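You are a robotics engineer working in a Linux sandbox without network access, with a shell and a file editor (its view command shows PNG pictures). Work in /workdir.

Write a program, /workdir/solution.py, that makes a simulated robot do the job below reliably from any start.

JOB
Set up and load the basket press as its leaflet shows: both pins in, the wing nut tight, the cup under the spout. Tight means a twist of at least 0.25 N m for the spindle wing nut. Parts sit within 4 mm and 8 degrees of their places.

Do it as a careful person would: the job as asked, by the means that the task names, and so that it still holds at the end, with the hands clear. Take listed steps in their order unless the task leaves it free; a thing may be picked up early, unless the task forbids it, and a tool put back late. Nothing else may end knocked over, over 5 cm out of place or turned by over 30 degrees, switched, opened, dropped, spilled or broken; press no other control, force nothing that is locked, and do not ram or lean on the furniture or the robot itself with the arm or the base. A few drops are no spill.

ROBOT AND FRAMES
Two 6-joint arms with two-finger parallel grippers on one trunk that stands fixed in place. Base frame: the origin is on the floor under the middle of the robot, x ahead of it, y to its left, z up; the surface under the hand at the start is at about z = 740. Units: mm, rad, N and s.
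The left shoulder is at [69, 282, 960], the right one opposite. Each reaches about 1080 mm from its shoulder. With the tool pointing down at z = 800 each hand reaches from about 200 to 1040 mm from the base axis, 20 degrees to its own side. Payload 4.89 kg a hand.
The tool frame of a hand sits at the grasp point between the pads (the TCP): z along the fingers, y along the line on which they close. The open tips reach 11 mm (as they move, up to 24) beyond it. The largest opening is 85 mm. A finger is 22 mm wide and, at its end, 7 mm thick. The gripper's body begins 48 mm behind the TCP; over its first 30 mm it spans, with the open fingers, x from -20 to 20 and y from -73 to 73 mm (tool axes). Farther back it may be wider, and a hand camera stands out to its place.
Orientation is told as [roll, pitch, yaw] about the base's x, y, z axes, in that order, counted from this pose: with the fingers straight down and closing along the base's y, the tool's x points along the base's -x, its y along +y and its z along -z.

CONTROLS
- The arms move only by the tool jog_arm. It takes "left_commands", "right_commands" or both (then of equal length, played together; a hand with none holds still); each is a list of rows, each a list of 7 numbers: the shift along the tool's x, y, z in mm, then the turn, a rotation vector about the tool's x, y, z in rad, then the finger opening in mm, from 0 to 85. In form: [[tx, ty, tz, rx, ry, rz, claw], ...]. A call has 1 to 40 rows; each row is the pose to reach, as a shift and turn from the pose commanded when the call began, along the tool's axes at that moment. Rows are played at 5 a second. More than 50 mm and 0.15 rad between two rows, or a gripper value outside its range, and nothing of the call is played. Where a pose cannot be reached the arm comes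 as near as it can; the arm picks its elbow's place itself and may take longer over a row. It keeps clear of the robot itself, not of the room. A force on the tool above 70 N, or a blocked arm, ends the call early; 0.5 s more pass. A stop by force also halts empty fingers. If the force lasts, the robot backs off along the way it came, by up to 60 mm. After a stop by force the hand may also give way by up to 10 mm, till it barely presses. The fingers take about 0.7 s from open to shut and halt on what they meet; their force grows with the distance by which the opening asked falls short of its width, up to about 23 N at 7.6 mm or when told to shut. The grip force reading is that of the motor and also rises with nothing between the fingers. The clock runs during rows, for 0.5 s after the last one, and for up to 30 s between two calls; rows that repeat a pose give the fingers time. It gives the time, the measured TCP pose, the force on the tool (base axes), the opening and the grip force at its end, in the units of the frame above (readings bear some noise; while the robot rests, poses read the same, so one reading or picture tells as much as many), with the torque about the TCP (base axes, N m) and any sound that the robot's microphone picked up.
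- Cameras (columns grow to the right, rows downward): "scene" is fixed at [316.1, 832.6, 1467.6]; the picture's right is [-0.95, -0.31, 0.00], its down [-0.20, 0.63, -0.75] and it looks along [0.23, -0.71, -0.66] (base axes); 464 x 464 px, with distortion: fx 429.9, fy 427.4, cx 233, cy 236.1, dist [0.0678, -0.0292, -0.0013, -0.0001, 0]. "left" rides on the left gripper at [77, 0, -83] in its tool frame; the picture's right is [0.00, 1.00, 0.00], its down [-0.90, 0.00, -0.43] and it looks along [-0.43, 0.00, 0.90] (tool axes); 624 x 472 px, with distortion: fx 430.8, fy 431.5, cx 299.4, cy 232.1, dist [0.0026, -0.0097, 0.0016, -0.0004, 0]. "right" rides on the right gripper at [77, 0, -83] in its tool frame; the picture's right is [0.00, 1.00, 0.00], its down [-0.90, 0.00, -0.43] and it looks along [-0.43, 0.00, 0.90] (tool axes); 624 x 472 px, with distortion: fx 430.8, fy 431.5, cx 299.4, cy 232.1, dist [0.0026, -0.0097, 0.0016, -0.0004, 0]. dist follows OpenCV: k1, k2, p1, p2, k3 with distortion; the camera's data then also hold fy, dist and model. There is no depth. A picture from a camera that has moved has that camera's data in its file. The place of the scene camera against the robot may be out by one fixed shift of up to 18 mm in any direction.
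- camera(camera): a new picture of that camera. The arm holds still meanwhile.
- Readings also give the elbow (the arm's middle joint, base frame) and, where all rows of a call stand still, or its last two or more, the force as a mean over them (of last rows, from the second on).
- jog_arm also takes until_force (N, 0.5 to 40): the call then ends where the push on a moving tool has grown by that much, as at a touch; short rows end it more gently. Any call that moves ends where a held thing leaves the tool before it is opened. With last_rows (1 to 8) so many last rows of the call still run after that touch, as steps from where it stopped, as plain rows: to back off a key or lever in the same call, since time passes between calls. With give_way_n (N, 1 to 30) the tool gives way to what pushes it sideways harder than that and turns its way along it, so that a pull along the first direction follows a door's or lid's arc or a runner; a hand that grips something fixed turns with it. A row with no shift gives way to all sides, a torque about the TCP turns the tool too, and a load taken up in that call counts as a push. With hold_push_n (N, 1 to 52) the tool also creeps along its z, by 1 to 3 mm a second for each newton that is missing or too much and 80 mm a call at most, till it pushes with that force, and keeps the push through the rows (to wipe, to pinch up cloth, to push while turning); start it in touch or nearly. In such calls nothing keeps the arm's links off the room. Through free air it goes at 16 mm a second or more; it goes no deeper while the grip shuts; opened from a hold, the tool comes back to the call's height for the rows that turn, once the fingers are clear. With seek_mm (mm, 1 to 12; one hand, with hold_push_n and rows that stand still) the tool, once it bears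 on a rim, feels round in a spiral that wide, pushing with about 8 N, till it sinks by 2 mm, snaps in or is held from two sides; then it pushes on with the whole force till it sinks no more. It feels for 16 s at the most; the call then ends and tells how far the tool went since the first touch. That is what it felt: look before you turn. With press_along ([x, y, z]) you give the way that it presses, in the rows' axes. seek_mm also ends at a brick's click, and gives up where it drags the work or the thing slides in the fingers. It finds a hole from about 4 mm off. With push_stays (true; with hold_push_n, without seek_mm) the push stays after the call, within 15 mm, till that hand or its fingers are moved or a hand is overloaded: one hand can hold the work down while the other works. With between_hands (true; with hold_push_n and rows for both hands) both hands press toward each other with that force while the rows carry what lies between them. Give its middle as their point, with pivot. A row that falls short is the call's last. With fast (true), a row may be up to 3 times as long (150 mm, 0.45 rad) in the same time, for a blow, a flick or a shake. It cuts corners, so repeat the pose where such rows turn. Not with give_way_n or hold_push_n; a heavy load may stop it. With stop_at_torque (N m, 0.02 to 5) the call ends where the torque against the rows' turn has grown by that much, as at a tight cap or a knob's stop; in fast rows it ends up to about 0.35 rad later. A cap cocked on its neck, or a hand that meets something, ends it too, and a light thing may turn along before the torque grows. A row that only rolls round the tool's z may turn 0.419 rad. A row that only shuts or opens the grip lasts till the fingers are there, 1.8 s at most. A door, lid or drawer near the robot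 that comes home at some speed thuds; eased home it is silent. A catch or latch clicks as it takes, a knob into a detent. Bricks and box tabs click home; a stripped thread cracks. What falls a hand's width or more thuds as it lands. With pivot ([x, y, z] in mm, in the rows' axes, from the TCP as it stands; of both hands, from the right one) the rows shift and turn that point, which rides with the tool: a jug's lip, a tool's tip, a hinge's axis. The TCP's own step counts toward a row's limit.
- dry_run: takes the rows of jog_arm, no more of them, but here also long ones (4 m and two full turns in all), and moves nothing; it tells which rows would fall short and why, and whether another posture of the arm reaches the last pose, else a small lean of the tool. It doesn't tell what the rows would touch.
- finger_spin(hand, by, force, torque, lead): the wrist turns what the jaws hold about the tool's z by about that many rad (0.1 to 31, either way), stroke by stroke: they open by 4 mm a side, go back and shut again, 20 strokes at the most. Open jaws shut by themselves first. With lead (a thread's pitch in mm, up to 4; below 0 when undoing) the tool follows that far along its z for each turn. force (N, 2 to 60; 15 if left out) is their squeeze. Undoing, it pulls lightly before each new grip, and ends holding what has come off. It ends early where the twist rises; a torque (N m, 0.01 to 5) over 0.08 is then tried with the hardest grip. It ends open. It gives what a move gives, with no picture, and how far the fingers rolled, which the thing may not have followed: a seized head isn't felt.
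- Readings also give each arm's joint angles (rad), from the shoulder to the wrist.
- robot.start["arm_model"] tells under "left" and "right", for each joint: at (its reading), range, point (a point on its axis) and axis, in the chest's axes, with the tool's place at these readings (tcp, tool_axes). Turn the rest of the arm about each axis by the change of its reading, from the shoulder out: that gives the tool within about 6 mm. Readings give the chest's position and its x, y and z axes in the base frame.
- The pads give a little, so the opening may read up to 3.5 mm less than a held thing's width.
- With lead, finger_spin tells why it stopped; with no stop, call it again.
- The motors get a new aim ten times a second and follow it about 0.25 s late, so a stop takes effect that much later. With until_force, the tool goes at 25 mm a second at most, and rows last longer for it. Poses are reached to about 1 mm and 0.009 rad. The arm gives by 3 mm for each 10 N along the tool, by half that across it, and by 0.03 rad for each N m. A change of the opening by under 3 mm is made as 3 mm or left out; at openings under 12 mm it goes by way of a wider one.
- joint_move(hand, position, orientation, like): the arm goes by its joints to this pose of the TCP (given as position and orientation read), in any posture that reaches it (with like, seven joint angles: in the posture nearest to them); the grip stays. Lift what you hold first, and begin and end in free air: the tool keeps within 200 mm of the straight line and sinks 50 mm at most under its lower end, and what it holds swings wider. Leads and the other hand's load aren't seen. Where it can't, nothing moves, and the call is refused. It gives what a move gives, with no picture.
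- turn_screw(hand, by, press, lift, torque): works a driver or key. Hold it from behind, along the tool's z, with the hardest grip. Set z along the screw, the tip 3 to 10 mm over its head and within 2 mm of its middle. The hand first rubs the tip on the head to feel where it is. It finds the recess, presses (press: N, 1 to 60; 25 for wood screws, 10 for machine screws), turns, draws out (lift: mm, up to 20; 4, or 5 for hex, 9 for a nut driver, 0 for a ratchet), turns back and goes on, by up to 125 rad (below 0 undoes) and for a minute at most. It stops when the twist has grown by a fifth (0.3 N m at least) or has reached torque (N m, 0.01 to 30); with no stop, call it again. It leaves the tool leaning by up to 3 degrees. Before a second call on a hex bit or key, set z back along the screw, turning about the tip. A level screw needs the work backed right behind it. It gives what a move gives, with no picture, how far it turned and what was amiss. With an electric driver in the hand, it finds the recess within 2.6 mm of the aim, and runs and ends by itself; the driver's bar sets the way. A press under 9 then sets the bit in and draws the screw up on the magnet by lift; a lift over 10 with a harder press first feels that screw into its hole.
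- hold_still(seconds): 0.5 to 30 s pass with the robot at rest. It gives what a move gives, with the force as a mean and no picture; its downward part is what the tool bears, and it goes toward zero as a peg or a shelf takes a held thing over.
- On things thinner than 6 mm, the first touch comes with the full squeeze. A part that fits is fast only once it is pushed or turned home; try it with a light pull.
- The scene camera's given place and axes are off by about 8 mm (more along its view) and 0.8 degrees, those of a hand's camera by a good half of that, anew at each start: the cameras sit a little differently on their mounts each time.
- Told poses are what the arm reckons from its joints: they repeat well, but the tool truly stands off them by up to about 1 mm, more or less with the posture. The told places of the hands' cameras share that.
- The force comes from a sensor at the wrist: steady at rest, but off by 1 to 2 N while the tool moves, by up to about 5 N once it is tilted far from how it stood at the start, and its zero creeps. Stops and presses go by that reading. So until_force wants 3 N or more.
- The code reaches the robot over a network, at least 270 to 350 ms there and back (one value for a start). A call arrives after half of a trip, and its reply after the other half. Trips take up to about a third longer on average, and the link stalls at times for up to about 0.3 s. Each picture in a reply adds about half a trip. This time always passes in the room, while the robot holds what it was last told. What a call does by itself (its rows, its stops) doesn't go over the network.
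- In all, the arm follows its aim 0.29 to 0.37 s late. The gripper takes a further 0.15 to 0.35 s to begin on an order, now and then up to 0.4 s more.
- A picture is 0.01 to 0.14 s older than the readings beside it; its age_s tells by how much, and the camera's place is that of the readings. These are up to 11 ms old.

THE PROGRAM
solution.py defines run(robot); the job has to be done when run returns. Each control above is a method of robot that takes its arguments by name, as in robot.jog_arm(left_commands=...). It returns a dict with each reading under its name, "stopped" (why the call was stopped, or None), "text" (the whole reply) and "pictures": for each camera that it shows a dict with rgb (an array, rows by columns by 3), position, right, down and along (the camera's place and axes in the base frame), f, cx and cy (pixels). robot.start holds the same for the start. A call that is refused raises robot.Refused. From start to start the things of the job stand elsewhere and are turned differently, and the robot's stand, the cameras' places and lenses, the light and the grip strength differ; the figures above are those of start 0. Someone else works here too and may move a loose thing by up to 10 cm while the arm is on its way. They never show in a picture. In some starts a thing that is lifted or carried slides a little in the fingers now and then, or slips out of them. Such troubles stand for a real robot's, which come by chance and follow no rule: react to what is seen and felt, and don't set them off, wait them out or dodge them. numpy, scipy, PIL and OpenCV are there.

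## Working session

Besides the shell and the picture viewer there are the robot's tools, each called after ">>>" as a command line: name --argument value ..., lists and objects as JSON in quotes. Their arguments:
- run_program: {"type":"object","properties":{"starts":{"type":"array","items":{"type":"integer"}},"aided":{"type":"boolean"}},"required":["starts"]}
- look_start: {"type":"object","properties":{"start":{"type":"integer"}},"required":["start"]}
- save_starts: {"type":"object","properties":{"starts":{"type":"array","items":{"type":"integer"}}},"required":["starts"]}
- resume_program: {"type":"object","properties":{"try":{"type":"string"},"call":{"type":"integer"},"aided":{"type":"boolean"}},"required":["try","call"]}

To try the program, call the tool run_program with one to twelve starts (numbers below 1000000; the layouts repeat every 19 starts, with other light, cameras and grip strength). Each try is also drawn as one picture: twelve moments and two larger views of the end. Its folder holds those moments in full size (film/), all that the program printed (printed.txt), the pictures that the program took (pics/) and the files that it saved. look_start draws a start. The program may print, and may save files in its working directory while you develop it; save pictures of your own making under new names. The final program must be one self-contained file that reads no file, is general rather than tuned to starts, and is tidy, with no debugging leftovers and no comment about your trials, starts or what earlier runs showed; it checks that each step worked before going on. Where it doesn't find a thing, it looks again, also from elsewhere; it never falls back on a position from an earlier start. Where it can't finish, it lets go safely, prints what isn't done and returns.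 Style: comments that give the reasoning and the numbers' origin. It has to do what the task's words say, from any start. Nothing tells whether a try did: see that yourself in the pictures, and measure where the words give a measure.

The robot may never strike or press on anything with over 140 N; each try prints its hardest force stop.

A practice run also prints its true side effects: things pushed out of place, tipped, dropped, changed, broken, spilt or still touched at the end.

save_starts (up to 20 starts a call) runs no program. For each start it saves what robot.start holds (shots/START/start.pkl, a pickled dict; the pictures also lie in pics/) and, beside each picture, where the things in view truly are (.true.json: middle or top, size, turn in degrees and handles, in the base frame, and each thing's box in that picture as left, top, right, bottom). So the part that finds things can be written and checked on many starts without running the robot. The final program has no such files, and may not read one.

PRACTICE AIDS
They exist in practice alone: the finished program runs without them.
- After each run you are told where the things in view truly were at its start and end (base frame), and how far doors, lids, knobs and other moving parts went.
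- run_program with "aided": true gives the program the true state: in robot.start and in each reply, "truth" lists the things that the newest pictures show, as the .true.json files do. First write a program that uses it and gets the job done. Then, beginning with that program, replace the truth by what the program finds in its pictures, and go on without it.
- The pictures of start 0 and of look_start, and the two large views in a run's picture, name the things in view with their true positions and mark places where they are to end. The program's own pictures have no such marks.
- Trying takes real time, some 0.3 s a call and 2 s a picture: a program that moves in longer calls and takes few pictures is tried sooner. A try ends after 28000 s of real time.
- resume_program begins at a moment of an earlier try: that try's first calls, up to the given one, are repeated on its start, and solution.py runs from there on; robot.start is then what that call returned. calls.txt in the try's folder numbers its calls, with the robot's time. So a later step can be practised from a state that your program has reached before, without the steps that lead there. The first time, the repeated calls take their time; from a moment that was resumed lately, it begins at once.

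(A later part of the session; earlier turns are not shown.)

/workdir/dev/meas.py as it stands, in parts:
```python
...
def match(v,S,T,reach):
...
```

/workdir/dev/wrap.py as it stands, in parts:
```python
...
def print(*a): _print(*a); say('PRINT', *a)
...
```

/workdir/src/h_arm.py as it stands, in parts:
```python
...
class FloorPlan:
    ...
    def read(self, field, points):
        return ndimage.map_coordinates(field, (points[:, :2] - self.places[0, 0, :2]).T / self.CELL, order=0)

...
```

View /workdir/view/a.png

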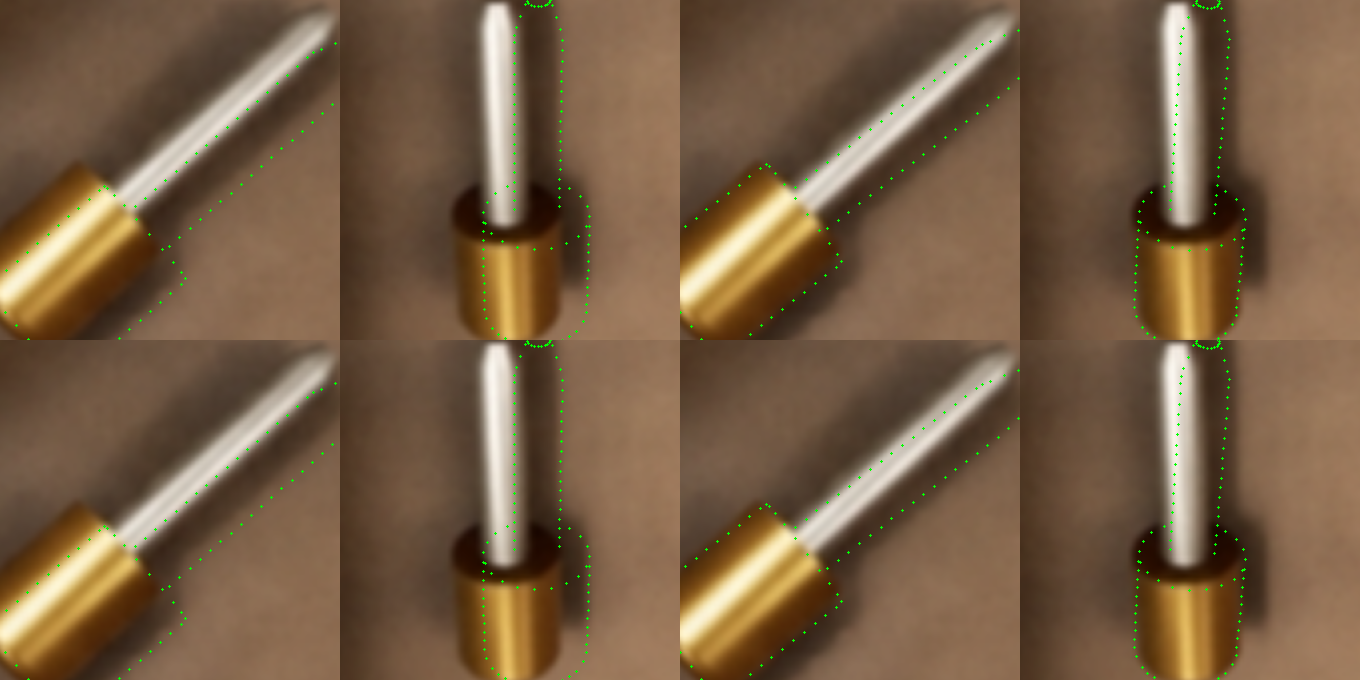

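```bash
cd /workdir && cat src/e_find.py
```

```text
# --------------------------------------------------------------------------------------
# Finding: the pictures are laid out as maps of level planes, and each kind's outline is
# slid and turned over the maps of the heights at which its edges lie.
# --------------------------------------------------------------------------------------
class Rest:
    """A shape as it lies on the table with one of its directions down, and its edges from above."""

    def __init__(self, shape, down, period, cell):
        self.period = period if abs(down[2]) == 1 else 2 * np.pi
        self.pose = shape.grounded(pose(turn=unit(np.cross(UP, down) + 1e-9 * X) * np.arccos(-down[2])))
        seen = shape.seen_from(apply(inv(self.pose), 3000 * UP))
        points, along = apply(self.pose, shape.points[seen]), shape.along[seen] @ self.pose[:3, :3].T
        points[:, 2] = np.round(points[:, 2] / (3 * cell)) * 3 * cell
        share = (points[:, 2] == points[:, 2:]).mean(1)
        keep = (np.abs(along[:, 2]) < 0.5) & (share > 0.1)  # level edges, at the main heights
        self.points, self.headings = points[keep], np.arctan2(along[keep, 1], along[keep, 0])


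class Kind:
    """A sort of thing: its shape, its colours, and how often it repeats in a turn (0: it is round).

    patches: points on it, with the tint that they show against the table's and its scatter.
    falls: the other directions of its frame that may point down after a fall.
    bar: the least quality of a find. True ones have 0.4 to 0.75, look-alikes up to 0.4.
    """

    def __init__(self, name, shape, patches, repeats=1, down=-UP, falls=(), cell=2.0, bar=0.39):
        self.name, self.shape, self.patches = name, shape, patches
        self.repeats, self.cell, self.bar = repeats, cell, bar
        self.rests = [Rest(shape, unit(way), repeats and 2 * np.pi / repeats, cell) for way in (down, *falls)]
        self.rest = self.rests[0].pose
        # Of a fallen part only the points within its body still show its colour, in any shade.
        self.cores = [(spots - 5 * UP, middle, np.multiply(scatter, (1.5, 1, 1))) for spots, middle, scatter in patches
                      if (spots - 5 * UP > shape.low).all() and (spots - 5 * UP < shape.high).all()]

    def upright(self, T):
        return tilt_of(T @ inv(self.rest)) < 0.25

    def plainest(self, T):
        """Of the poses that are all the same for this shape, the one that is nearest to upright."""
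        if self.shape is PIN or not self.repeats:
            return T @ flat(yaw=np.arctan2(-T[2, 1], -T[2, 0]))
        if self.shape in (BAG, BOARD, BLOCK) and T[2, 2] < 0:
            return T @ about(self.shape.middle, np.pi * X)
        return T

    def likeness(self, poses, views, masks, anyhow=False):
        """From 0 to 1 for each pose: how well the colours there suit this kind."""
        poses, result = np.array(poses), 1.0
        patches = self.cores if anyhow or not self.upright(poses[0]) else self.patches
        for spots, middle, scatter in patches:
            points = spots @ poses[:, :3, :3].swapaxes(1, 2) + poses[:, None, :3, 3]
            total, count = 0.03, 0.1  # what no view shows is in doubt
            for view, mask in zip(views, masks):
                seen = cv2.remap(mask, view.project(points).astype(np.float32), None, cv2.INTER_NEAREST)
                misfit = (((view.tints(points) - middle) / scatter) ** 2).sum(2)
                total, count = total + (seen / (1 + misfit / 12) ** 2).mean(1), count + seen.mean(1)
            result = result * total / count
        return result ** (1 / len(patches))


def ring(radius, z, sweep=np.pi, y=0.0, count=10):
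    return np.c_[arc(radius, -sweep, sweep, (0, y), count), np.full(count, z)]


def half_kind(name, lug_top, lug_tint):
    lugs = np.vstack([ring(5.8, lug_top, y=y) for y in (-POST_Y, POST_Y)])
    # With its hollow side down, a half leans on its lugs.
    return Kind(name, basket_half(lug_top), [(lugs, lug_tint, (0.2, 0.06, 0.06))],
                falls=(UP, X, (-1, 0, -0.2)), cell=3.0, bar=0.3)


# The tints are medians over hand pictures in many lights. Glossy things scatter widely.
GREY, GREY_SCATTER = (-0.18, 0.13), (0.05, 0.05)
BLACK_HALF = half_kind("black-hooped half", BLACK_LUG_TOP, (-0.35, -0.11, 0.11))
SILVER_HALF = half_kind("silver-hooped half", SILVER_LUG_TOP, (0.55, -0.2, 0.17))
HALVES = (BLACK_HALF, SILVER_HALF)
MASH_BAG = Kind(
    "mash bag", BAG,
    [(ring(radius, BAG_HEIGHT, 1.1), (-0.3, 0.2, 0.27), (0.2, 0.07, 0.04)) for radius in (20, 36)],
    falls=(X, -X), cell=3.0, bar=0.15)
HALF_MOON = Kind(
    "half-moon board", BOARD, [(ring(30, BOARD_HEIGHT, 1.3), (0.45, -0.12, 0), (0.17, 0.06, 0.08))],
    falls=(X, -X), cell=3.0)
PRESS_BLOCK = Kind(
    "press block", BLOCK,
    [(np.linspace((-28, 0, 26), (28, 0, 26), 9), (-0.1, -0.05, 0.07), (0.4, 0.09, 0.06))]
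    + [(np.linspace((-30, y, 0), (30, y, 0), 9), (-0.2, 0, 0), (0.4, 0.06, 0.06)) for y in (-30, 30)],
    repeats=2, falls=(Y, X))
THRUST_PLATE = Kind(
    "thrust plate", PLATE, [(ring(27, 8), (0.1, 0.38, 0.11), (0.35, 0.22, 0.05))], repeats=0, falls=(UP,))
WING_NUT = Kind(
    "wing nut", NUT, [(ring(11, 22), (-0.3, *GREY), (0.35, *GREY_SCATTER))],
    repeats=2, falls=(UP, Y, (0.33, 1, 0), (-0.33, 1, 0)))  # on its side it rocks from wing to wing
MUST_CUP = Kind(
    "cup", CUP, [(ring(12, 32), (0.2, *GREY), (0.3, *GREY_SCATTER))], repeats=0, falls=(UP, (1, 0, -0.068)))
BASKET_PIN = Kind(
    "pin", PIN,
    [(np.linspace((-2, -4, 9), (-2, 4, 9), 7), (0.2, 0, -0.45), (0.3, 0.1, 0.17)),
     (np.linspace((0, 0, -24), (0, 0, -6), 7), (0.45, *GREY), (0.3, *GREY_SCATTER))],
    down=X, falls=(UP,))
PIN_HOLDER = Kind("pin block", PIN_BLOCK, [(ring(12, 22), (0.42, -0.1, -0.03), (0.17, 0.06, 0.08))], repeats=2)
THE_PRESS = Kind("press", PRESS, [(ring(40, FLOOR), (0.1, 0.4, 0.11), (0.4, 0.3, 0.08))], cell=5.0)
EASEL_REST = pose((-96.5, 0, 0), (np.pi / 2, 0, 0))


def shows_brass(T, views):
    """Whether a pin's head at T is yellow: its blueness is -0.6 or less. Bare lugs and bolts are grey."""
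    return any(np.percentile(view.tints(apply(T, ring(5, 4)[None]))[..., 2], 25) < -0.4 for view in views)


def best_turns(maps, points, values, cell, period):
    """Slide and turn points over the maps of their heights; per cell, the best sum and its yaw.

    values(yaw) gives the vector that each point is multiplied with.
    """
    radius = np.linalg.norm(points[:, :2], axis=1).max()
    half, turns = int(radius / cell) + 2, int(period * radius / (2 * cell)) + 1
    maps = {z: cv2.copyMakeBorder(field, *[half] * 4, cv2.BORDER_CONSTANT) for z, field in maps.items()}
    best, best_yaw = -np.inf, 0.0
    for yaw in np.arange(turns) * period / turns:
        cells, weights, score = np.rint(turned(points[:, :2], yaw) / cell).astype(int) + half, values(yaw), 0
        for z, field in maps.items():
            pattern, here = np.zeros((2 * half + 1, 2 * half + 1, *field.shape[2:]), np.float32), points[:, 2] == z
            np.add.at(pattern, tuple(cells[here].T), weights[here])
            score = score + cv2.matchTemplate(field, pattern, cv2.TM_CCORR) / len(points)
        best, best_yaw = np.maximum(best, score), np.where(score > best, yaw, best_yaw)
    return best, best_yaw


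class Chart:
    """Bird's-eye maps of the part of the table between two corners, made from several views."""

    def __init__(self, views, low, high, table, others=()):
        self.views, self.low, self.high, self.table, self.others = views, low, high, table, others
        self.masks = [view.open_pixels(others) for view in views]
        self.layers = {}

    def grid(self, cell, height=0.0):
        x, y = np.meshgrid(*(np.arange(self.low[k], self.high[k], cell) for k in (0, 1)), indexing="ij")
        return np.dstack([x, y, np.full(x.shape, self.table + height)])

    def laid_out(self, cell, height):
        """Each view's image on the plane at that height, and where on it the view has sight."""
        points = self.grid(cell, height)
        for view, mask in zip(self.views, self.masks):
            pixels = view.project(points).astype(np.float32)
            blur = 0.35 * cell * view.focal[0] / max(view.eye[2] - points[0, 0, 2], 100)
            yield (cv2.remap(cv2.GaussianBlur(view.image, (0, 0), blur), pixels, None, cv2.INTER_LINEAR),
                   cv2.erode(cv2.remap(mask, pixels, None, cv2.INTER_NEAREST), None))

    def edges(self, cell, height):
        """Per cell the edge there, as a vector at twice its angle and at most 1 long."""
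        if (cell, height) not in self.layers:
            total, count = 0, 0
            for colour, seen in self.laid_out(cell, height):
                x, y = (cv2.Sobel(colour, -1, *order, scale=1 / 8) for order in ((0, 1), (1, 0)))
                edge = np.dstack([(y * y - x * x).sum(2), -2 * (x * y).sum(2)])
                edge /= np.linalg.norm(edge, axis=2, keepdims=True) + (2.5 * EDGE_FLOOR) ** 2
                total, count = total + edge * seen[..., None], count + seen[..., None]
            self.layers[cell, height] = np.float16(total / np.maximum(count, 1))
        return np.float32(self.layers[cell, height])

    def matches(self, kind, rest):
        """Poses of a kind on the table that suit the edges and the colours, the likeliest first."""
        def doubled(yaw):
            return np.c_[np.cos(2 * (rest.headings + yaw)), np.sin(2 * (rest.headings + yaw))]

        maps = {z: self.edges(kind.cell, z) for z in set(rest.points[:, 2])}
        best, yaws = best_turns(maps, rest.points, doubled, kind.cell, rest.period)
        peaks = np.nonzero((best == ndimage.maximum_filter(best, 3)) & (best > 0.08))
        poses = [flat(*place, yaw) @ rest.pose for place, yaw in zip(self.grid(kind.cell)[peaks], yaws[peaks])]
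        if not poses:
            return []
        scores = best[peaks] * np.hstack([kind.likeness(some, self.views, self.masks) for some in batches(poses, 2000)])
        return [poses[k] for k in np.argsort(-scores)[:300] if scores[k] > 0.15 * scores.max()]

    def find(self, kind, others, rests, tries=10):
        """(quality, pose) of what looks like a kind and overlaps none of the others, the best first."""
        found, spread = [], (1.5 * kind.cell, 1.5 * kind.cell, 0.01, 1e-5, 1e-5, 0.12)
        for rest in rests:
            tried = []
            for guess in self.matches(kind, rest):
                repeated = any(d < 10 and a < 0.3 for d, a in (gap(guess, T) for T in tried))
                if len(tried) < tries and not repeated and not overlaps(kind.shape, guess, others):
                    tried.append(guess)
                    T, support = fit(kind.shape, guess, self.views, spread, others)
                    found.append((support * kind.likeness([T], self.views, self.masks)[0] ** 0.5, T))
        kept = []
        for quality, T in sorted(found, key=lambda pair: -pair[0]):
            if not overlaps(kind.shape, T, others + [(kind.shape, U) for _, U in kept]):
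                kept.append((quality, T))
        return kept

    def easel(self):
        """The pose of the easel whose outline covers most white paper and least table, or None."""
        views, votes = [view.coarser(4) for view in self.views], []
        for view, mask in zip(views, self.masks):
            bright, red, blue = np.moveaxis(tint(view.image) - view.lens.wood, -1, 0)
            # Paper is 0.22 to 0.38 bluer than the wood, worn wood up to 0.15. Dark print says
            # nothing, nor does the olive shade behind the panel.
            paper, wood = np.abs(blue - red - 0.31) < 0.13, (blue - red < 0.15) & (red > -0.08)
            votes.append((paper - 2.0 * wood) * (bright > -0.4) * cv2.resize(mask, view.size, interpolation=cv2.INTER_NEAREST))
        corners = apply(EASEL_REST, [(x, z, y) for x, z in ((0, 0), (193, 0), (151, 265)) for y in (-210, 210)])

        def covered(poses, penalty=2.0):
            points, total = np.array([apply(T, corners) for T in poses]), 0
            for view, vote in zip(views, votes):
                weights = np.maximum(vote, -penalty).ravel()
                total += np.array([cv2.fillConvexPoly(np.zeros_like(vote), cv2.convexHull(pixels), 1).ravel() @ weights
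                                   for pixels in np.clip(view.project(points), -2e4, 2e4).astype(np.int32)])
            return total

        rng = np.random.default_rng(0)
        tries = rng.uniform((*self.low, self.table, 0), (*self.high, self.table, 2 * np.pi), (2000, 4))
        for scatter in (90, 70, 50, 35, 20, 12, 6):  # mm; while it is wide, a near miss costs little
            kept = tries[np.argsort(-covered([flat(*row) for row in tries], 35 / scatter))[:30]]
            tries = kept[rng.integers(30, size=600)] + rng.normal(size=(600, 4)) * scatter * (1, 1, 0, 1 / 200)
            tries[:200, 3] += rng.integers(4, size=200) * np.pi / 2
            tries[-30:] = kept
        scores = covered([flat(*row) for row in tries])
        if scores.max() < 700:  # pixels; the end of an easel at the border of one view has more
            return None
        # The outline hardly tells front from back; the edges do.
        return max((fit(EASEL, flat(*tries[scores.argmax()]) @ flat(yaw=turn) @ EASEL_REST, self.views,
                        (10, 10, 0.01, 1e-5, 1e-5, 0.05), self.others) for turn in (0, np.pi)),
                   key=lambda pair: pair[1] * covered([pair[0] @ inv(EASEL_REST)])[0])[0]

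    def bare(self, cell):
        """Per cell, whether most views show plain wood there."""
        odd, plain = 0, 0
        for view, (colour, seen) in zip(self.views, self.laid_out(cell, 0)):
            tints = tint(colour) - view.lens.wood
            slope = np.hypot(*np.gradient(tints[..., 0]))
            strange = (np.abs(tints[..., 1:]).max(2) > 0.09) | (slope > 0.1)
            odd, plain = odd + seen * strange, plain + seen * ~strange
        return plain > odd


def overlaps(shape, T, others):
    """Whether a good part of the shape would lie in one of the (shape, pose) pairs, or the reverse."""
    def sunk(distances):
        return (distances < -1.5).mean() > 0.1 or (distances < 2).mean() > 0.5

    return any(sunk(a.distance(apply(D, b.points[::5])))
               for other, U in others
               if np.linalg.norm(apply(T, shape.middle) - apply(U, other.middle)) < shape.radius + other.radius
               for a, b, D in ((shape, other, inv(T) @ U), (other, shape, inv(U) @ T)))


def learn_wood(views, table):
    """Note each camera's tint of the table, which fills most of what it sees."""
    spots = np.array([(x, y, table) for x in range(400, 900, 10) for y in range(-450, 450, 10)])
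    for lens in {view.lens for view in views}:
        seen = [view.sample(view.project(spots)[None])[0][view.shows(spots)] for view in views if view.lens is lens]
        lens.wood = tint(np.median(np.vstack(seen), 0))
```

```bash
cd /workdir && cat src/f_hunt.py
```

```text
# --------------------------------------------------------------------------------------
# Finding again: a part that has fallen may lie anyhow, and on anything. It is sought
# among the edges that neither the survey's pictures nor the known things account for.
# --------------------------------------------------------------------------------------
SPHERE = Rotation.random(400, 0).apply(UP)  # directions some 10 degrees apart


@functools.lru_cache(maxsize=None)
def sketches(shape):
    """For each direction of SPHERE, the indices of 40 edge points that show from there."""
    seen = (shape.seen_from(shape.middle + 300 * way) for way in SPHERE)
    return np.array([index[np.linspace(0, len(index) - 1, 40).astype(int)] for index in seen])


def changes(view, old, table, gone):
    """From 0 to 1 per pixel: how much a view differs from an older one from the same place.

    gone: the (shape, pose) pairs that have left since. All counts as new where they were.
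    """
    pixels = old.project(view.on_plane(np.dstack(np.meshgrid(*map(np.arange, view.size))), table + 20))
    before, now = (cv2.GaussianBlur(tint(image), (0, 0), 1) for image in (old.sample(pixels), view.image))
    now -= np.median(now - before, (0, 1))  # the exposure follows what is in view
    square = np.ones((5, 5), np.uint8)  # the pictures match to within two pixels
    excess = now - np.clip(now, cv2.erode(before, square), cv2.dilate(before, square))
    # Brightness counts little, since shadows change it as well.
    change = cv2.dilate(np.clip(np.linalg.norm(excess / (0.3, 0.06, 0.06), axis=2) - 0.3, 0, 1), square)
    return np.float16(np.where(view.open_pixels(gone), change, np.maximum(change, 0.7)) * old.frames(pixels))


class Clues:
    """A view's unexplained edges, and for eight directions the distance to the nearest of them."""

    def __init__(self, view, shape, others):
        self.view, self.shape, self.mask = view, shape, view.open_pixels()
        known = np.zeros_like(self.mask)
        for other, T in others:
            points = apply(T, other.points[other.seen_from(apply(inv(T), view.eye))])
            u, v = np.rint(view.project(points[view.shows(points, others)])).astype(int).T
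            known[v, u] = 1
        self.weight = np.float16(view.news * self.mask * (1 - 0.8 * cv2.dilate(known, np.ones((5, 5), np.uint8))))
        colour, blur = (tint(view.image) * HUE_WEIGHTS, 1.5) if shape.by_hue else (view.image, 0.5)
        x, y = (cv2.Sobel(cv2.GaussianBlur(np.float32(colour), (0, 0), blur), -1, *order) for order in ((1, 0), (0, 1)))
        floor = 8 * EDGE_FLOOR  # Sobel gives eight times the slope
        edges = cv2.Canny(np.int16(x), np.int16(y), 0.5 * floor, 1.5 * floor, L2gradient=True)
        self.edges = (edges > 0) & (self.weight > 0.1)
        heading = np.arctan2(-2 * (x * y).sum(2), (y * y - x * x).sum(2)) / 2
        lines = (self.edges & (np.abs(wrap(heading - k * np.pi / 8, np.pi)) < 0.3) for k in range(8))
        distances = (cv2.distanceTransform(np.uint8(~line), cv2.DIST_L2, 3) for line in lines)
        self.thirds = np.dstack([cv2.convertScaleAbs(distance, alpha=3) for distance in distances])  # of a pixel

    def spots(self, table, rng):
        """Points at random heights on the sight lines of the edges, the more the newer these are."""
        v, u = np.nonzero(self.edges)
        pixels = np.repeat(np.c_[u, v], 8, axis=0)
        share = self.weight[pixels[:, 1], pixels[:, 0]] ** 2 * ((self.view.eye[2] - table) / 500) ** 2
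        pixels = pixels[rng.random(len(pixels)) < share]
        return self.view.on_plane(pixels, table + rng.exponential(45, len(pixels)))

    def hits(self, poses, width):
        """Per pose, how many of its 40 points lie within about width mm of an edge, and how many are in view."""
        view, shape, turns = self.view, self.shape, poses[:, :3, :3]
        sight = view.eye - poses[:, :3, 3] - turns @ shape.middle
        index = sketches(shape)[((sight[:, None] @ turns)[:, 0] @ SPHERE.T).argmax(1)]
        points = shape.points[index] @ turns.swapaxes(1, 2) + poses[:, None, :3, 3]
        pixels = view.project(points)
        along = view.project(points + shape.along[index] @ turns.swapaxes(1, 2)) - pixels
        heading = np.rint(np.arctan2(along[..., 1], along[..., 0]) * 8 / np.pi).astype(int) % 8
        u, v = np.moveaxis(np.clip(np.rint(pixels).astype(int), 0, view.size - 1), -1, 0)
        miss = self.thirds[v, u, heading] / 3 * np.linalg.norm(sight, axis=1)[:, None] / view.focal[0]
        return (np.float32(self.weight[v, u]) ** 0.5 / (1 + (miss / width) ** 2)).sum(1), self.mask[v, u].sum(1)


class Hunt:
    """The search for a kind in some views, among the known (shape, pose) pairs."""

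    def __init__(self, kind, views, table, others):
        self.kind, self.views, self.table, self.others = kind, views, table, others
        self.clues, self.rng = [Clues(view, kind.shape, others) for view in views], np.random.default_rng(0)
        self.spots = np.zeros((0, 3))
        for clues in self.clues:
            spots = clues.spots(table, self.rng)
            heights = np.min([spots[:, 2] - table] + [shape.distance(apply(inv(T), spots)) for shape, T in others], 0)
            spots = spots[(heights > 0) & (heights < 25)]  # a part rests on something
            self.spots = np.vstack([self.spots, spots[clues.view.shows(spots, others)]])

    def varied(self, poses, twists):
        """The poses shifted along the base's axes, and turned about the shape's middle."""
        middle, out = self.kind.shape.middle, poses.copy()
        out[:, :3, :3] = Rotation.from_rotvec(twists[:, 3:]).as_matrix() @ poses[:, :3, :3]
        out[:, :3, 3] += twists[:, :3] + (poses - out)[:, :3, :3] @ middle
        return out

    def sunk(self, poses):
        """How far the shape would reach into the table at each pose."""
        corners = self.kind.shape.corners
        bottom = (poses[:, 2, :3] @ corners[::len(corners) // 40 + 1].T).min(1) + poses[:, 2, 3]
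        return np.maximum(self.table - bottom, 0)

    def scores(self, poses, width):
        hit, seen = np.sum([clues.hits(poses, width) for clues in self.clues], axis=0)
        likeness = self.kind.likeness(poses, self.views, [clues.mask for clues in self.clues], anyhow=True)
        return hit / (seen + 20) * likeness ** 0.5 / (1 + (self.sunk(poses) / (2 * width)) ** 2)

    def climb(self, spots, count=16000):
        """The best (score, pose) near some spots: of many random poses the better ones are varied, ever less."""
        rng, shape, size = self.rng, self.kind.shape, self.kind.shape.radius
        rests = [shifted(T, -apply(T, shape.middle)) for rest in self.kind.rests
                 for T in (flat(yaw=yaw) @ rest.pose for yaw in np.arange(90) * np.pi / 45)]
        poses = self.varied(rng.choice(rests, count), np.c_[
            rng.choice(spots, count) + rng.normal(size=(count, 3)) * size * (0.3, 0.3, 0.15),
            rng.normal(size=(count, 3)) * rng.choice([0, 0.2, 0.7], (count, 1))])
        poses[:, 2, 3] += self.sunk(poses)
        scores = np.hstack([self.scores(some, 0.12 * size) for some in batches(poses, 4000)])
        for keep, share in ((240, 0.12), (160, 0.1), (100, 0.08), (60, 0.06), (40, 0.045), (30, 0.03), (20, 0.02)):
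            parents = poses[np.argsort(-scores)[:keep]]
            poses = np.tile(parents, (5000 // keep, 1, 1))
            twists = rng.normal(size=(len(poses), 6)) * rng.uniform(0.3, 1.2, (len(poses), 1)) * np.repeat((size, 1.7), 3)
            poses = np.vstack([parents, self.varied(poses, share * twists)])
            scores = self.scores(poses, max(0.7 * share * size, 1.0))
            best = scores.reshape(-1, keep).argmax(0) * keep + np.arange(keep)
            poses, scores = poses[best], scores[best]
        return scores.max(), poses[scores.argmax()]

    def leads(self, least):
        """Poses in which the kind may lie, the likeliest first. True ones score 0.2 to 0.6."""
        spots, shape = self.spots, self.kind.shape
        while len(spots) > 20:
            score, T = self.climb(spots)
            if score < least:
                return
            yield T
            for clues in self.clues:  # its edges are not to count again
                clues.weight *= clues.view.open_pixels([(shape, T)])
            spots = spots[np.linalg.norm((spots - apply(T, shape.middle))[:, :2], axis=1) > shape.radius + 25]

    def possible(self, T):
        """Whether a part can lie at T: on a known thing, or so low that the table or some clutter bears it."""
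        shape = self.kind.shape
        points = apply(T, shape.points[::5])
        borne = any(other.distance(apply(inv(U), points)).min() < 4 for other, U in self.others)
        return (borne or points[:, 2].min() < self.table + 30) and not overlaps(shape, T, self.others)

    def identify(self, lead, views):
        """The (quality, pose) of the part near a lead, as some close views have it."""
        kind, shape, masks = self.kind, self.kind.shape, [view.open_pixels() for view in views]

        def rated(T, spread=(2, 2, 2, 0.06, 0.06, 0.06)):
            T, support = fit(shape, T, views, spread, self.others)
            # Only a half tells by its colours which way up it is. Of the others, the lower end is merely darker.
            ways_up = [T] if kind in HALVES else [T, T @ about(shape.middle, np.pi * X)]
            likeness = kind.likeness(ways_up, views, masks, anyhow=True).max()
            return support * likeness ** 0.5 * self.possible(T), kind.plainest(T)

        def best(finds):
            return max(finds, key=lambda pair: pair[0] + 0.03 * kind.upright(pair[1]))

        point, size = apply(lead, shape.middle), shape.high - shape.low
        near = self.spots[np.linalg.norm((self.spots - point)[:, :2], axis=1) < shape.radius + 25]
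        quality, T = rated(lead)
        for spots in (np.vstack([near, point]), [point]) * 2:
            quality, T = best([(quality, T), rated(self.climb(spots)[1])])
            if quality > kind.bar:
                break
        # A part may look almost the same when it is turned so as to fill the same box, or on by a few staves.
        twins = [T @ about(shape.middle, turn.as_rotvec()) @ flat(yaw=staves * np.pi / 10)
                 for turn in Rotation.create_group("O") if np.abs(np.abs(turn.apply(size)) - size).max() < 7
                 for staves in (range(-3, 4) if kind in HALVES else [0])]
        quality, T = best(map(rated, twins))
        # If it looks as well standing on the table, it is taken to do so.
        standing = flat(z=self.table, yaw=yaw_of(T @ inv(kind.rest))) @ kind.rest
        standing = shifted(standing, (apply(T, shape.middle) - apply(standing, shape.middle)) * (1, 1, 0))
        standing = rated(standing, (2, 2, 0.01, 1e-5, 1e-5, 0.06))
        return standing if standing[0] > quality - 0.04 else (quality, T)
```

```bash
cd /workdir && cat > /tmp/s1.py <<'E'
import glob,re,numpy as np,collections
rows=[]
for f in sorted(glob.glob('/workdir/runs/0*/trace.txt')):
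    L=open(f).read().split('\n')
    for a,b in zip(L,L[1:]):
        m=re.match(r'\[(\d+) \d+s\] fit (.*?) (\d)v sup ([\d.]+) moved \[(.*?)\]',a)
        n=re.match(r'\[(\d+) \d+s\] see_again \[(.*?)\] ERR \[(.*?)\]',b)
        if m and n and int(m[3])<=2:
            e=np.array(n[3].split(),float); rows.append((f.split('/')[3],int(m[1]),m[2],int(m[3]),float(m[4]),e,np.array(m[5].split(),float)))
by=collections.defaultdict(list)
for r in rows: by[r[2]].append(r)
for k,R in by.items():
    E=np.array([np.linalg.norm(r[5][:2]-(.4,.7)) for r in R]); print(k,len(R),'med %.1f'%np.median(E),'>2.2:',((E>2.2)&(E<30)).sum())
    for r,e in zip(R,E):
        if 2.2<e<30: print('    ',r[0],r[1],r[3],r[4],r[5],r[6])
E
python /tmp/s1.py; ls runs/*/log.pkl | wc -l; du -sh runs; df -h /workdir | tail -1
```

```text
black-hooped half 39 med 0.9 >2.2: 1
     020_start78 70 1 0.72 [-1.7 -0.5 -0.3] [-0.53 -0.32 -0.  ]
silver-hooped half 30 med 1.0 >2.2: 1
     020_start78 89 1 0.73 [-0.8 -1.2 -0.3] [-0.49 -0.53 -0.  ]
pin 233 med 1.2 >2.2: 25
     016_start47 110 2 0.6 [0.1 4.5 0.1] [ 0.45  3.09 -0.27]
     016_start48 183 2 0.61 [-1.9  0.1  0.2] [-0.    0.85 -0.  ]
     016_start49 116 2 0.52 [-2.5 -0.4 -0.1] [-0.48  0.53 -0.13]
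     017_start64 92 2 0.6 [-1.1 -1.   0.7] [ 0.14 -0.19 -0.39]
     020_start69 111 2 0.61 [-0.8 -1.3  0.5] [ 1.23 -0.32 -0.57]
     020_start69 133 2 0.75 [-1.7 -0.4  0.3] [-0.7   0.22 -0.65]
     020_start82 119 2 0.54 [-1.2 -1.3  0.3] [-0.23 -1.31  0.03]
     020_start82 141 2 0.4 [-0.5 -1.5  0.2] [-0.4  -0.31 -0.06]
     020_start82 201 2 0.4 [-1.7 -1.   0.7] [ 0.14 -0.04 -0.32]
     033_start102 134 2 0.46 [ 0.2  3.3 -0.2] [ 1.24  0.31 -0.13]
     033_start103 96 2 0.63 [ 0.1 -1.6  0.2] [ 0.38 -0.9  -0.37]
     033_start103 163 2 0.56 [-1.6 -1.6 -0. ] [-0.31 -0.27 -0.33]
     035_start116 153 2 0.72 [-1.8 -0.1 -0.4] [ 0.24  1.94 -0.14]
     036_start113 207 2 0.51 [-0.7 -4.2  0. ] [ 2.32 -1.21 -0.08]
     036_start200 381 2 0.5 [ 0.2  3.3 -0. ] [0.21 2.29 0.04]
     036_start201 257 2 0.56 [-2.   0.5  0.1] [-0.42  0.83  0.01]
     036_start206 267 2 0.55 [-1.9  0.2  1.7] [-0.88  0.15  0.32]
     036_start207 226 2 0.57 [ 2.1 -0.7  0.8] [ 0.63 -0.27 -0.37]
     036_start209 235 2 0.63 [ 1.  -2.2  0.5] [0.15 0.18 0.07]
     036_start209 252 2 0.46 [-0.8  2.7  0.1] [1.17 0.68 0.07]
     036_start210 343 2 0.47 [1.1 4.9 0.5] [ 0.86  3.61 -0.37]
     036_start210 364 2 0.49 [2.  4.6 1.2] [1.58 2.58 0.11]
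     036_start210 385 2 0.45 [-0.1  4.7  1.2] [ 1.99 -3.24 -0.04]
     036_start210 389 2 0.5 [0.7 4.4 1.3] [ 0.81 -0.3   0.08]
     036_start210 413 2 0.44 [1.9 4.8 1.5] [ 1.17  2.56 -2.14]
mash bag 174 med 1.0 >2.2: 2
     020_start78 205 1 0.55 [-1.4 -1.1 -0.1] [-0.53 -1.26  0.  ]
     036_start208 415 2 0.38 [ 2.1 -0.7  1.2] [ 1.36 -0.78 -0.56]
half-moon board 144 med 0.9 >2.2: 5
     016_start48 294 1 0.92 [-1.6 -0.5  0.2] [-0.58 -0.17 -0.03]
     016_start49 278 1 0.93 [-1.2 -1.2  0. ] [-0.06  0.09 -0.03]
     016_start49 298 1 0.95 [-2.  -0.7  0. ] [-0.37  0.64 -0.01]
     020_start69 234 1 0.95 [-1.5 -0.5  0.1] [-0.89  0.4  -0.02]
     035_start116 279 1 0.74 [-2.1  0.8 -0.2] [-0.34  0.53 -0.03]
press block 122 med 1.0 >2.2: 5
     016_start49 337 1 0.85 [-1.7 -1.6  0. ] [-0.06  0.09  0.  ]
     016_start49 351 1 0.81 [-2.3 -0.3  0. ] [-0.28  0.66 -0.01]
     017_start64 155 1 0.74 [-0.6 -1.6  0. ] [ 0.62 -0.53  0.01]
     027_start3 114 1 0.82 [ 0.6 -1.7 -0.3] [-0.55 -1.17  0.  ]
     036_start201 501 1 0.78 [-1.2 -1.  -0.1] [-0.5  -0.66  0.  ]
thrust plate 58 med 1.0 >2.2: 1
     016_start48 385 1 0.74 [-1.9 -0.3  0.2] [-0.56  0.25  0.  ]
wing nut 57 med 0.9 >2.2: 1
     016_start49 391 1 0.63 [-1.6 -0.8 -0.6] [-0.36  0.44 -0.01]
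cup 60 med 0.9 >2.2: 1
     020_start77 473 2 0.56 [-1.3 -1.7  0.4] [ 0.   -0.96  1.14]
105
23G	runs
/dev/vda        252G   25G   57G  31% /
```

```bash
cd /workdir && cat > /tmp/s2.py <<'E'
import pickle,sys,numpy as np
np.set_printoptions(precision=1,suppress=True,linewidth=170)
def show(run,rngs):
    s,L=pickle.load(open(f'/workdir/runs/{run}/log.pkl','rb'))
    for a,b in rngs:
        for i in range(a-1,b):
            n,k,rep=L[i]
            if n=='camera': continue
            side='left' if k.get('left_commands') else 'right'
            rows=k.get(side+'_commands') or [[0]*7]
            print(i+1,n,side,len(rows),'ask',round(rows[-1][6],1),np.array(rep[side+'_position']),np.array(rep[side+'_orientation']).round(2),'op',rep[side+'_opening'],'gf',rep[side+'_grasp_force'],'F',np.array(rep[side+'_force']),rep['stopped'] and rep['stopped'][:60])
        print()
if __name__=='__main__':
    show('036_start204',[(157,161),(183,187),(210,214),(232,235)])
    show('036_start210',[(344,348),(365,369),(394,398),(414,418),(441,444)])
E
python /tmp/s2.py; cat src/g_body.py
```

```text
157 jog_arm left 3 ask 16.8 [ 532.5 -248.4  811.7] [-0.  -0.5 -1.2] op 16.4 gf 0.1 F [-0.6 -1.6  0.2] None
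158 jog_arm left 11 ask 16.8 [ 540.7 -268.4  766.6] [-0.  -0.5 -1.2] op 16.4 gf 0.0 F [-1.1 -1.4  0.7] None
159 jog_arm left 2 ask 0.0 [ 540.5 -268.5  767.9] [-0.  -0.5 -1.2] op 0.0 gf 31.7 F [-1.2 -2.1  3. ] None
160 jog_arm left 2 ask 16.8 [ 540.6 -268.4  766.3] [-0.  -0.5 -1.2] op 16.8 gf 0.0 F [-0.9 -1.8  0.3] None
161 jog_arm left 4 ask 16.8 [ 526.9 -233.9  842.4] [ 0.  -0.5 -1.2] op 16.8 gf 0.0 F [-1.6 -2.4 -0.1] None

183 jog_arm left 3 ask 16.8 [ 544.2 -250.1  812.5] [ 0.  -0.4 -1.5] op 16.4 gf 0.1 F [-0.6 -1.8  0.4] None
184 jog_arm left 11 ask 16.8 [ 546.2 -270.6  767.1] [ 0.  -0.4 -1.5] op 16.4 gf 0.0 F [-0.4 -1.5  0.3] None
185 jog_arm left 2 ask 0.0 [ 546.5 -270.4  768.3] [ 0.  -0.4 -1.5] op 0.0 gf 30.0 F [-1.  -1.9  2.9] None
186 jog_arm left 2 ask 16.8 [ 546.5 -270.5  766.5] [ 0.  -0.4 -1.5] op 16.8 gf 0.1 F [-0.5 -2.   0.7] None
187 jog_arm left 4 ask 16.8 [ 543.2 -236.1  844.2] [ 0.  -0.4 -1.5] op 16.8 gf 0.0 F [-0.6 -1.4 -0.1] None

210 jog_arm left 3 ask 25.0 [ 525.4 -256.5  810.1] [0.  0.6 1.2] op 25.6 gf 0.1 F [ 0.  -2.1  1.9] None
211 jog_arm left 11 ask 25.0 [ 515.9 -284.3  769.5] [0.  0.6 1.2] op 25.6 gf 0.0 F [ 0.6 -1.5  1.3] None
212 jog_arm left 2 ask 0.0 [ 516.2 -284.3  770.5] [0.  0.6 1.2] op 6.0 gf 38.1 F [ 0.8 -1.6  4.3] None
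213 jog_arm left 2 ask 25.0 [ 516.  -284.3  769.6] [0.  0.6 1.2] op 24.8 gf 0.1 F [ 0.1 -1.6  1.7] None
214 jog_arm left 4 ask 25.0 [ 532.1 -237.2  838.7] [0.  0.6 1.2] op 24.8 gf 0.2 F [ 0.2 -1.8  1.7] None

232 jog_arm left 3 ask 16.8 [ 523.7 -259.8  816.6] [-0.  -0.2 -1.9] op 16.8 gf 0.0 F [-0.2 -0.4  0.5] None
233 jog_arm left 11 ask 16.8 [ 520.2 -270.1  768. ] [-0.  -0.2 -1.9] op 16.8 gf 0.1 F [-0.4 -0.5  0.5] None
234 jog_arm left 2 ask 0.0 [ 520.2 -270.   768.2] [-0.  -0.2 -1.9] op 6.0 gf 38.0 F [-0.6 -0.5  0.5] None
235 jog_arm left 8 ask 0.0 [ 520.6 -270.2  857.9] [-0.  -0.2 -1.9] op 6.0 gf 38.0 F [ 0.3  0.  -0.2] None

344 jog_arm right 3 ask 16.8 [ 580.2 -370.6  820.1] [-0.2 -0.2 -0.3] op 16.4 gf 0.0 F [0.5 0.1 1.1] None
345 jog_arm right 10 ask 16.8 [ 586.5 -383.7  772.5] [-0.2 -0.2 -0.3] op 16.4 gf 0.0 F [0.2 0.6 1.3] None
346 jog_arm right 2 ask 0.0 [ 586.5 -383.7  772.6] [-0.2 -0.2 -0.3] op 0.0 gf 27.4 F [-0.2  0.7  1.3] None
347 jog_arm right 2 ask 16.8 [ 586.5 -383.7  772.6] [-0.2 -0.2 -0.3] op 16.8 gf 0.1 F [0.  0.5 1.1] None
348 jog_arm right 4 ask 16.8 [ 576.  -362.3  853.4] [-0.2 -0.2 -0.3] op 16.8 gf 0.1 F [-0.6  0.5 -0.2] None

365 jog_arm left 3 ask 25.0 [ 584.3 -373.6  813.4] [0.2 0.5 3. ] op 24.8 gf 0.1 F [ 1.2 -0.2 -1.7] None
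366 jog_arm left 10 ask 25.0 [ 604.  -389.1  769.7] [0.2 0.5 3. ] op 24.8 gf 0.0 F [ 1.3  0.6 -1.2] None
367 jog_arm left 2 ask 0.0 [ 604.  -389.1  773.1] [0.2 0.5 3. ] op 0.0 gf 26.7 F [1.2 0.7 3.4] None
368 jog_arm left 2 ask 25.0 [ 603.9 -389.1  773.2] [0.2 0.5 3. ] op 24.8 gf 0.0 F [ 1.1  0.5 -1.2] None
369 jog_arm left 4 ask 25.0 [ 570.9 -363.1  844.3] [0.2 0.5 2.9] op 24.8 gf 0.0 F [ 1.8 -0.8 -1.8] None

394 jog_arm right 3 ask 16.8 [ 551.9 -390.6  814.1] [-0.  -0.6 -0.3] op 17.2 gf 0.1 F [0.5 0.8 1.5] None
395 jog_arm right 10 ask 16.8 [ 579.7 -399.7  772.8] [-0.  -0.6 -0.3] op 17.2 gf 0.1 F [0.  1.2 1.1] None
396 jog_arm right 2 ask 0.0 [ 579.7 -399.8  772.9] [-0.  -0.6 -0.3] op 0.0 gf 27.2 F [0.  0.7 1. ] None
397 jog_arm right 2 ask 16.8 [ 579.7 -399.8  772.9] [-0.  -0.6 -0.3] op 16.8 gf 0.1 F [0.3 1.1 0.7] None
398 jog_arm right 4 ask 16.8 [ 533.2 -384.3  842.4] [-0.  -0.6 -0.3] op 16.8 gf 0.0 F [1.  0.6 0. ] None

414 jog_arm right 3 ask 60.5 [ 626.6 -366.3  808. ] [-0.1 -0.6 -1.9] op 60.5 gf 0.0 F [1.3 0.6 1.9] None
415 jog_arm right 10 ask 60.5 [ 614.4 -393.4  767.4] [-0.1 -0.6 -1.9] op 60.5 gf 0.1 F [1.5 0.  2.2] None
416 jog_arm right 2 ask 0.0 [ 614.9 -393.4  767.8] [-0.1 -0.6 -1.9] op 0.0 gf 27.0 F [2.  0.  3.8] None
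417 jog_arm right 2 ask 60.5 [ 614.6 -393.   767. ] [-0.1 -0.6 -1.9] op 60.5 gf 0.0 F [ 1.6 -0.6  2.1] None
418 jog_arm right 4 ask 60.5 [ 633.9 -347.3  836.1] [-0.1 -0.6 -1.9] op 60.5 gf 0.0 F [ 1.5 -0.6  1.5] None

441 jog_arm right 3 ask 16.8 [ 565.  -364.2  809.4] [0.  0.6 2.2] op 17.2 gf 0.0 F [1.4 1.  2.4] None
442 jog_arm right 10 ask 16.8 [ 582.4 -387.5  768.7] [0.  0.6 2.2] op 17.2 gf 0.0 F [1.4 1.  2.3] None
443 jog_arm right 2 ask 0.0 [ 582.3 -387.4  768.5] [0.  0.6 2.2] op 6.0 gf 35.3 F [1.5 0.7 2.4] None
444 jog_arm right 8 ask 0.0 [ 582.1 -387.5  858.4] [0.  0.6 2.2] op 6.0 gf 35.0 F [1.4 0.6 0.5] None

# --------------------------------------------------------------------------------------
# The robot's body: gripper outline (measured from pictures of one hand) and arm geometry.
# --------------------------------------------------------------------------------------
WIDE = 85.0
FINGER = Shape(Solid(box(-11.5, 11.5, 0, 7.5), -38, 0.5, edges=""),
               Solid(box(-11.5, 11.5, 7, 14), -38, -5, edges=""),
               Solid(box(-16, 16, -2, 34), -58, -34, edges=""))


def tip_reach(opening):
    """How far the fingertips stand past the TCP: they swing on a 57 mm link, from 11 to 24.7."""
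    return np.sqrt(57.15 ** 2 - (opening / 2 - 5.2) ** 2) - 32.4


def finger_poses(opening):
    return [flat(yaw=turn) @ pose((0, opening / 2, tip_reach(opening))) for turn in (0, np.pi)]


def beads(a, b, radius, spacing=None):
    """Balls (x, y, z, radius) that fill the rod from a to b."""
    a, b = np.array(a, float), np.array(b, float)
    count = int(np.linalg.norm(b - a) / (spacing or 0.7 * radius)) + 2
    return np.c_[np.linspace(a, b, count), np.full(count, float(radius))]


@functools.lru_cache(maxsize=None)
def gripper_balls(opening):
    """The gripper as balls in the tool's frame; the radii hold a margin, none at the pads."""
    y, tip = opening / 2, tip_reach(opening)
    knuckle = (66 - 0.08 * (WIDE - opening), -88 + 0.27 * (WIDE - opening))
    side = [beads((x, y + dy, tip), (x, y + dy, tip - 37), 0, 5)
            for x in (-11, -5.5, 0, 5.5, 11) for dy in (0, 7)]
    side += [beads((x, y + 13, tip - 7), (x, y + 13, tip - 37), 0.5, 6) for x in (-8, 0, 8)]
    for x in (-1, 1):
        side += [beads((7 * x, y + 7, tip - 44), (7 * x, y + 25, tip - 48), 8.5),
                 beads((7 * x, y + 25, tip - 48), (7 * x, *knuckle), 8.5),
                 beads((8 * x, y + 7, tip - 44), (13 * x, 13, -77), 8.5)]
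    side += [beads((0, 6, -66), (0, 26, -84), 19)]
    side = np.vstack(side)
    return np.vstack([side, side * (1, -1, 1, 1), beads((0, 0, -125), (0, 0, -200), 44),
                      beads((-36, 0, -100), (-36, 0, -110), 26), beads((45, 0, -118), (82, 0, -100), 22)])


class Kinematics:
    """A six-joint arm with an offset wrist, in the posture it starts in (elbow up)."""

    def __init__(self, model, chest, outward):
        points = apply(chest, model["point"])
        self.base, self.outward = points[0], outward
        self.limits = np.array(model["range"], float)[[0, 1, 3, 4, 5, 6]]
        self.shoulder_in = np.linalg.norm(points[1] - points[0])
        self.wrist_in = np.linalg.norm(points[5] - points[4])
        self.forearm = np.linalg.norm(points[4] - points[3])
        across = unit(points[0] - points[1])
        self.elbow_in = (points[0] - points[3]) @ across
        self.upper_arm = np.linalg.norm(np.cross(points[3] - points[1], across))
        axis = chest[:3, :3] @ np.array(model["axis"][5], float)
        tcp = apply(chest, model["tcp"])
        self.wrist_link = abs((points[6] - points[5]) @ axis)
        self.tool_length = np.linalg.norm(np.cross(tcp - points[5], axis))

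    def _frame(self, heading):
        return np.array([np.cos(heading), np.sin(heading), 0]), np.array([-np.sin(heading), np.cos(heading), 0])

    def solve(self, T, slack=0.05):
        """Joint angles for a tool pose, or None if it lies out of reach or near a joint's end."""
        axis = T[:3, 2]
        wrist = T[:3, 3] - self.tool_length * axis - self.base
        offset, distance = self.elbow_in + self.wrist_in, np.hypot(wrist[0], wrist[1])
        if distance < 1.5 * offset:
            return None
        heading = np.arctan2(wrist[1], wrist[0]) + self.outward * np.arcsin(offset / distance)
        ahead, left = self._frame(heading)
        swing = np.arccos(np.clip(-self.outward * axis @ left, -1, 1))
        # Pointing inward the wrist is singular; folded outward, the hand meets the forearm at 2.6.
        if not 0.4 + slack < swing < 2.45 - slack:
            return None
        link = unit(np.cross(axis, left))
        forward, rise = (wrist - self.wrist_link * link) @ ahead, (wrist - self.wrist_link * link)[2]
        bend = (forward ** 2 + rise ** 2 - self.upper_arm ** 2 - self.forearm ** 2) / (2 * self.upper_arm * self.forearm)
        if not -1 < bend < np.cos(0.2 + slack):  # an arm almost straight follows badly
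            return None
        elbow = np.arccos(bend)
        shoulder = np.arctan2(forward, rise) - np.arctan2(self.forearm * np.sin(elbow),
                                                          self.upper_arm + self.forearm * bend)
        pitch = np.arctan2(-link[2], link @ ahead)
        roll = np.arctan2(np.cross(-link, T[:3, 0]) @ axis, -link @ T[:3, 0])
        joints = np.array([-self.outward * heading, shoulder, elbow, shoulder + elbow - pitch, swing,
                           -self.outward * roll])
        inside = (joints > self.limits[:, 0] + slack) & (joints < self.limits[:, 1] - slack)
        return joints if inside.all() else None

    def chain(self, joints):
        """Elbow, the three wrist points, the sideways direction and the tool's pose."""
        ahead, left = self._frame(-self.outward * joints[0])
        inward = -self.outward * left
        shoulder, fore, pitch = joints[1], joints[1] + joints[2], joints[1] + joints[2] - joints[3]
        elbow = self.base + self.elbow_in * inward + self.upper_arm * (np.sin(shoulder) * ahead + np.cos(shoulder) * UP)
        first = elbow + self.forearm * (np.sin(fore) * ahead + np.cos(fore) * UP)
        second = first + self.wrist_in * inward
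        link = np.cos(pitch) * ahead - np.sin(pitch) * UP
        third = second + self.wrist_link * link
        axis = np.sin(joints[4]) * np.cross(left, link) + np.cos(joints[4]) * inward
        T = np.eye(4)
        T[:3] = np.c_[-link, np.cross(link, axis), axis, third + self.tool_length * axis]
        return elbow, first, second, third, inward, T @ flat(yaw=-self.outward * joints[5])

    def tool(self, joints):
        return self.chain(joints)[-1]

    def screws(self, joints):
        """How each joint shifts and turns the hand, per rad: one column a joint, in the base frame."""
        back = inv(self.tool(joints))
        return np.transpose([twist_of(self.tool(joints + step) @ back) for step in 1e-4 * np.eye(6)]) / 1e-4

    def balls(self, joints):
        """The wrist and the links before it as balls, a few mm thicker than they are."""
        elbow, first, second, third, inward, T = self.chain(joints)
        link, axis, fore = unit(third - second), T[:3, 2], unit(first - elbow)
        upper, shoulder = elbow + (self.shoulder_in - self.elbow_in) * inward, self.base + self.shoulder_in * inward
        wrist = [beads(first, second, 50), beads(second - 20 * link, third, 50),
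                 beads(third - 20 * axis, third + 40 * axis, 48)]
        links = [beads(elbow, first, 54, spacing=15), np.array([(*first - 20 * inward, 49), (*first + 30 * fore, 45)]),
                 beads(elbow, upper + 10 * inward, 67, spacing=25), beads(upper, shoulder, 66, spacing=30),
                 beads(shoulder, self.base, 75), beads(self.base, self.base - 160 * UP, 80)]
        return np.vstack(wrist), np.vstack(links)
```

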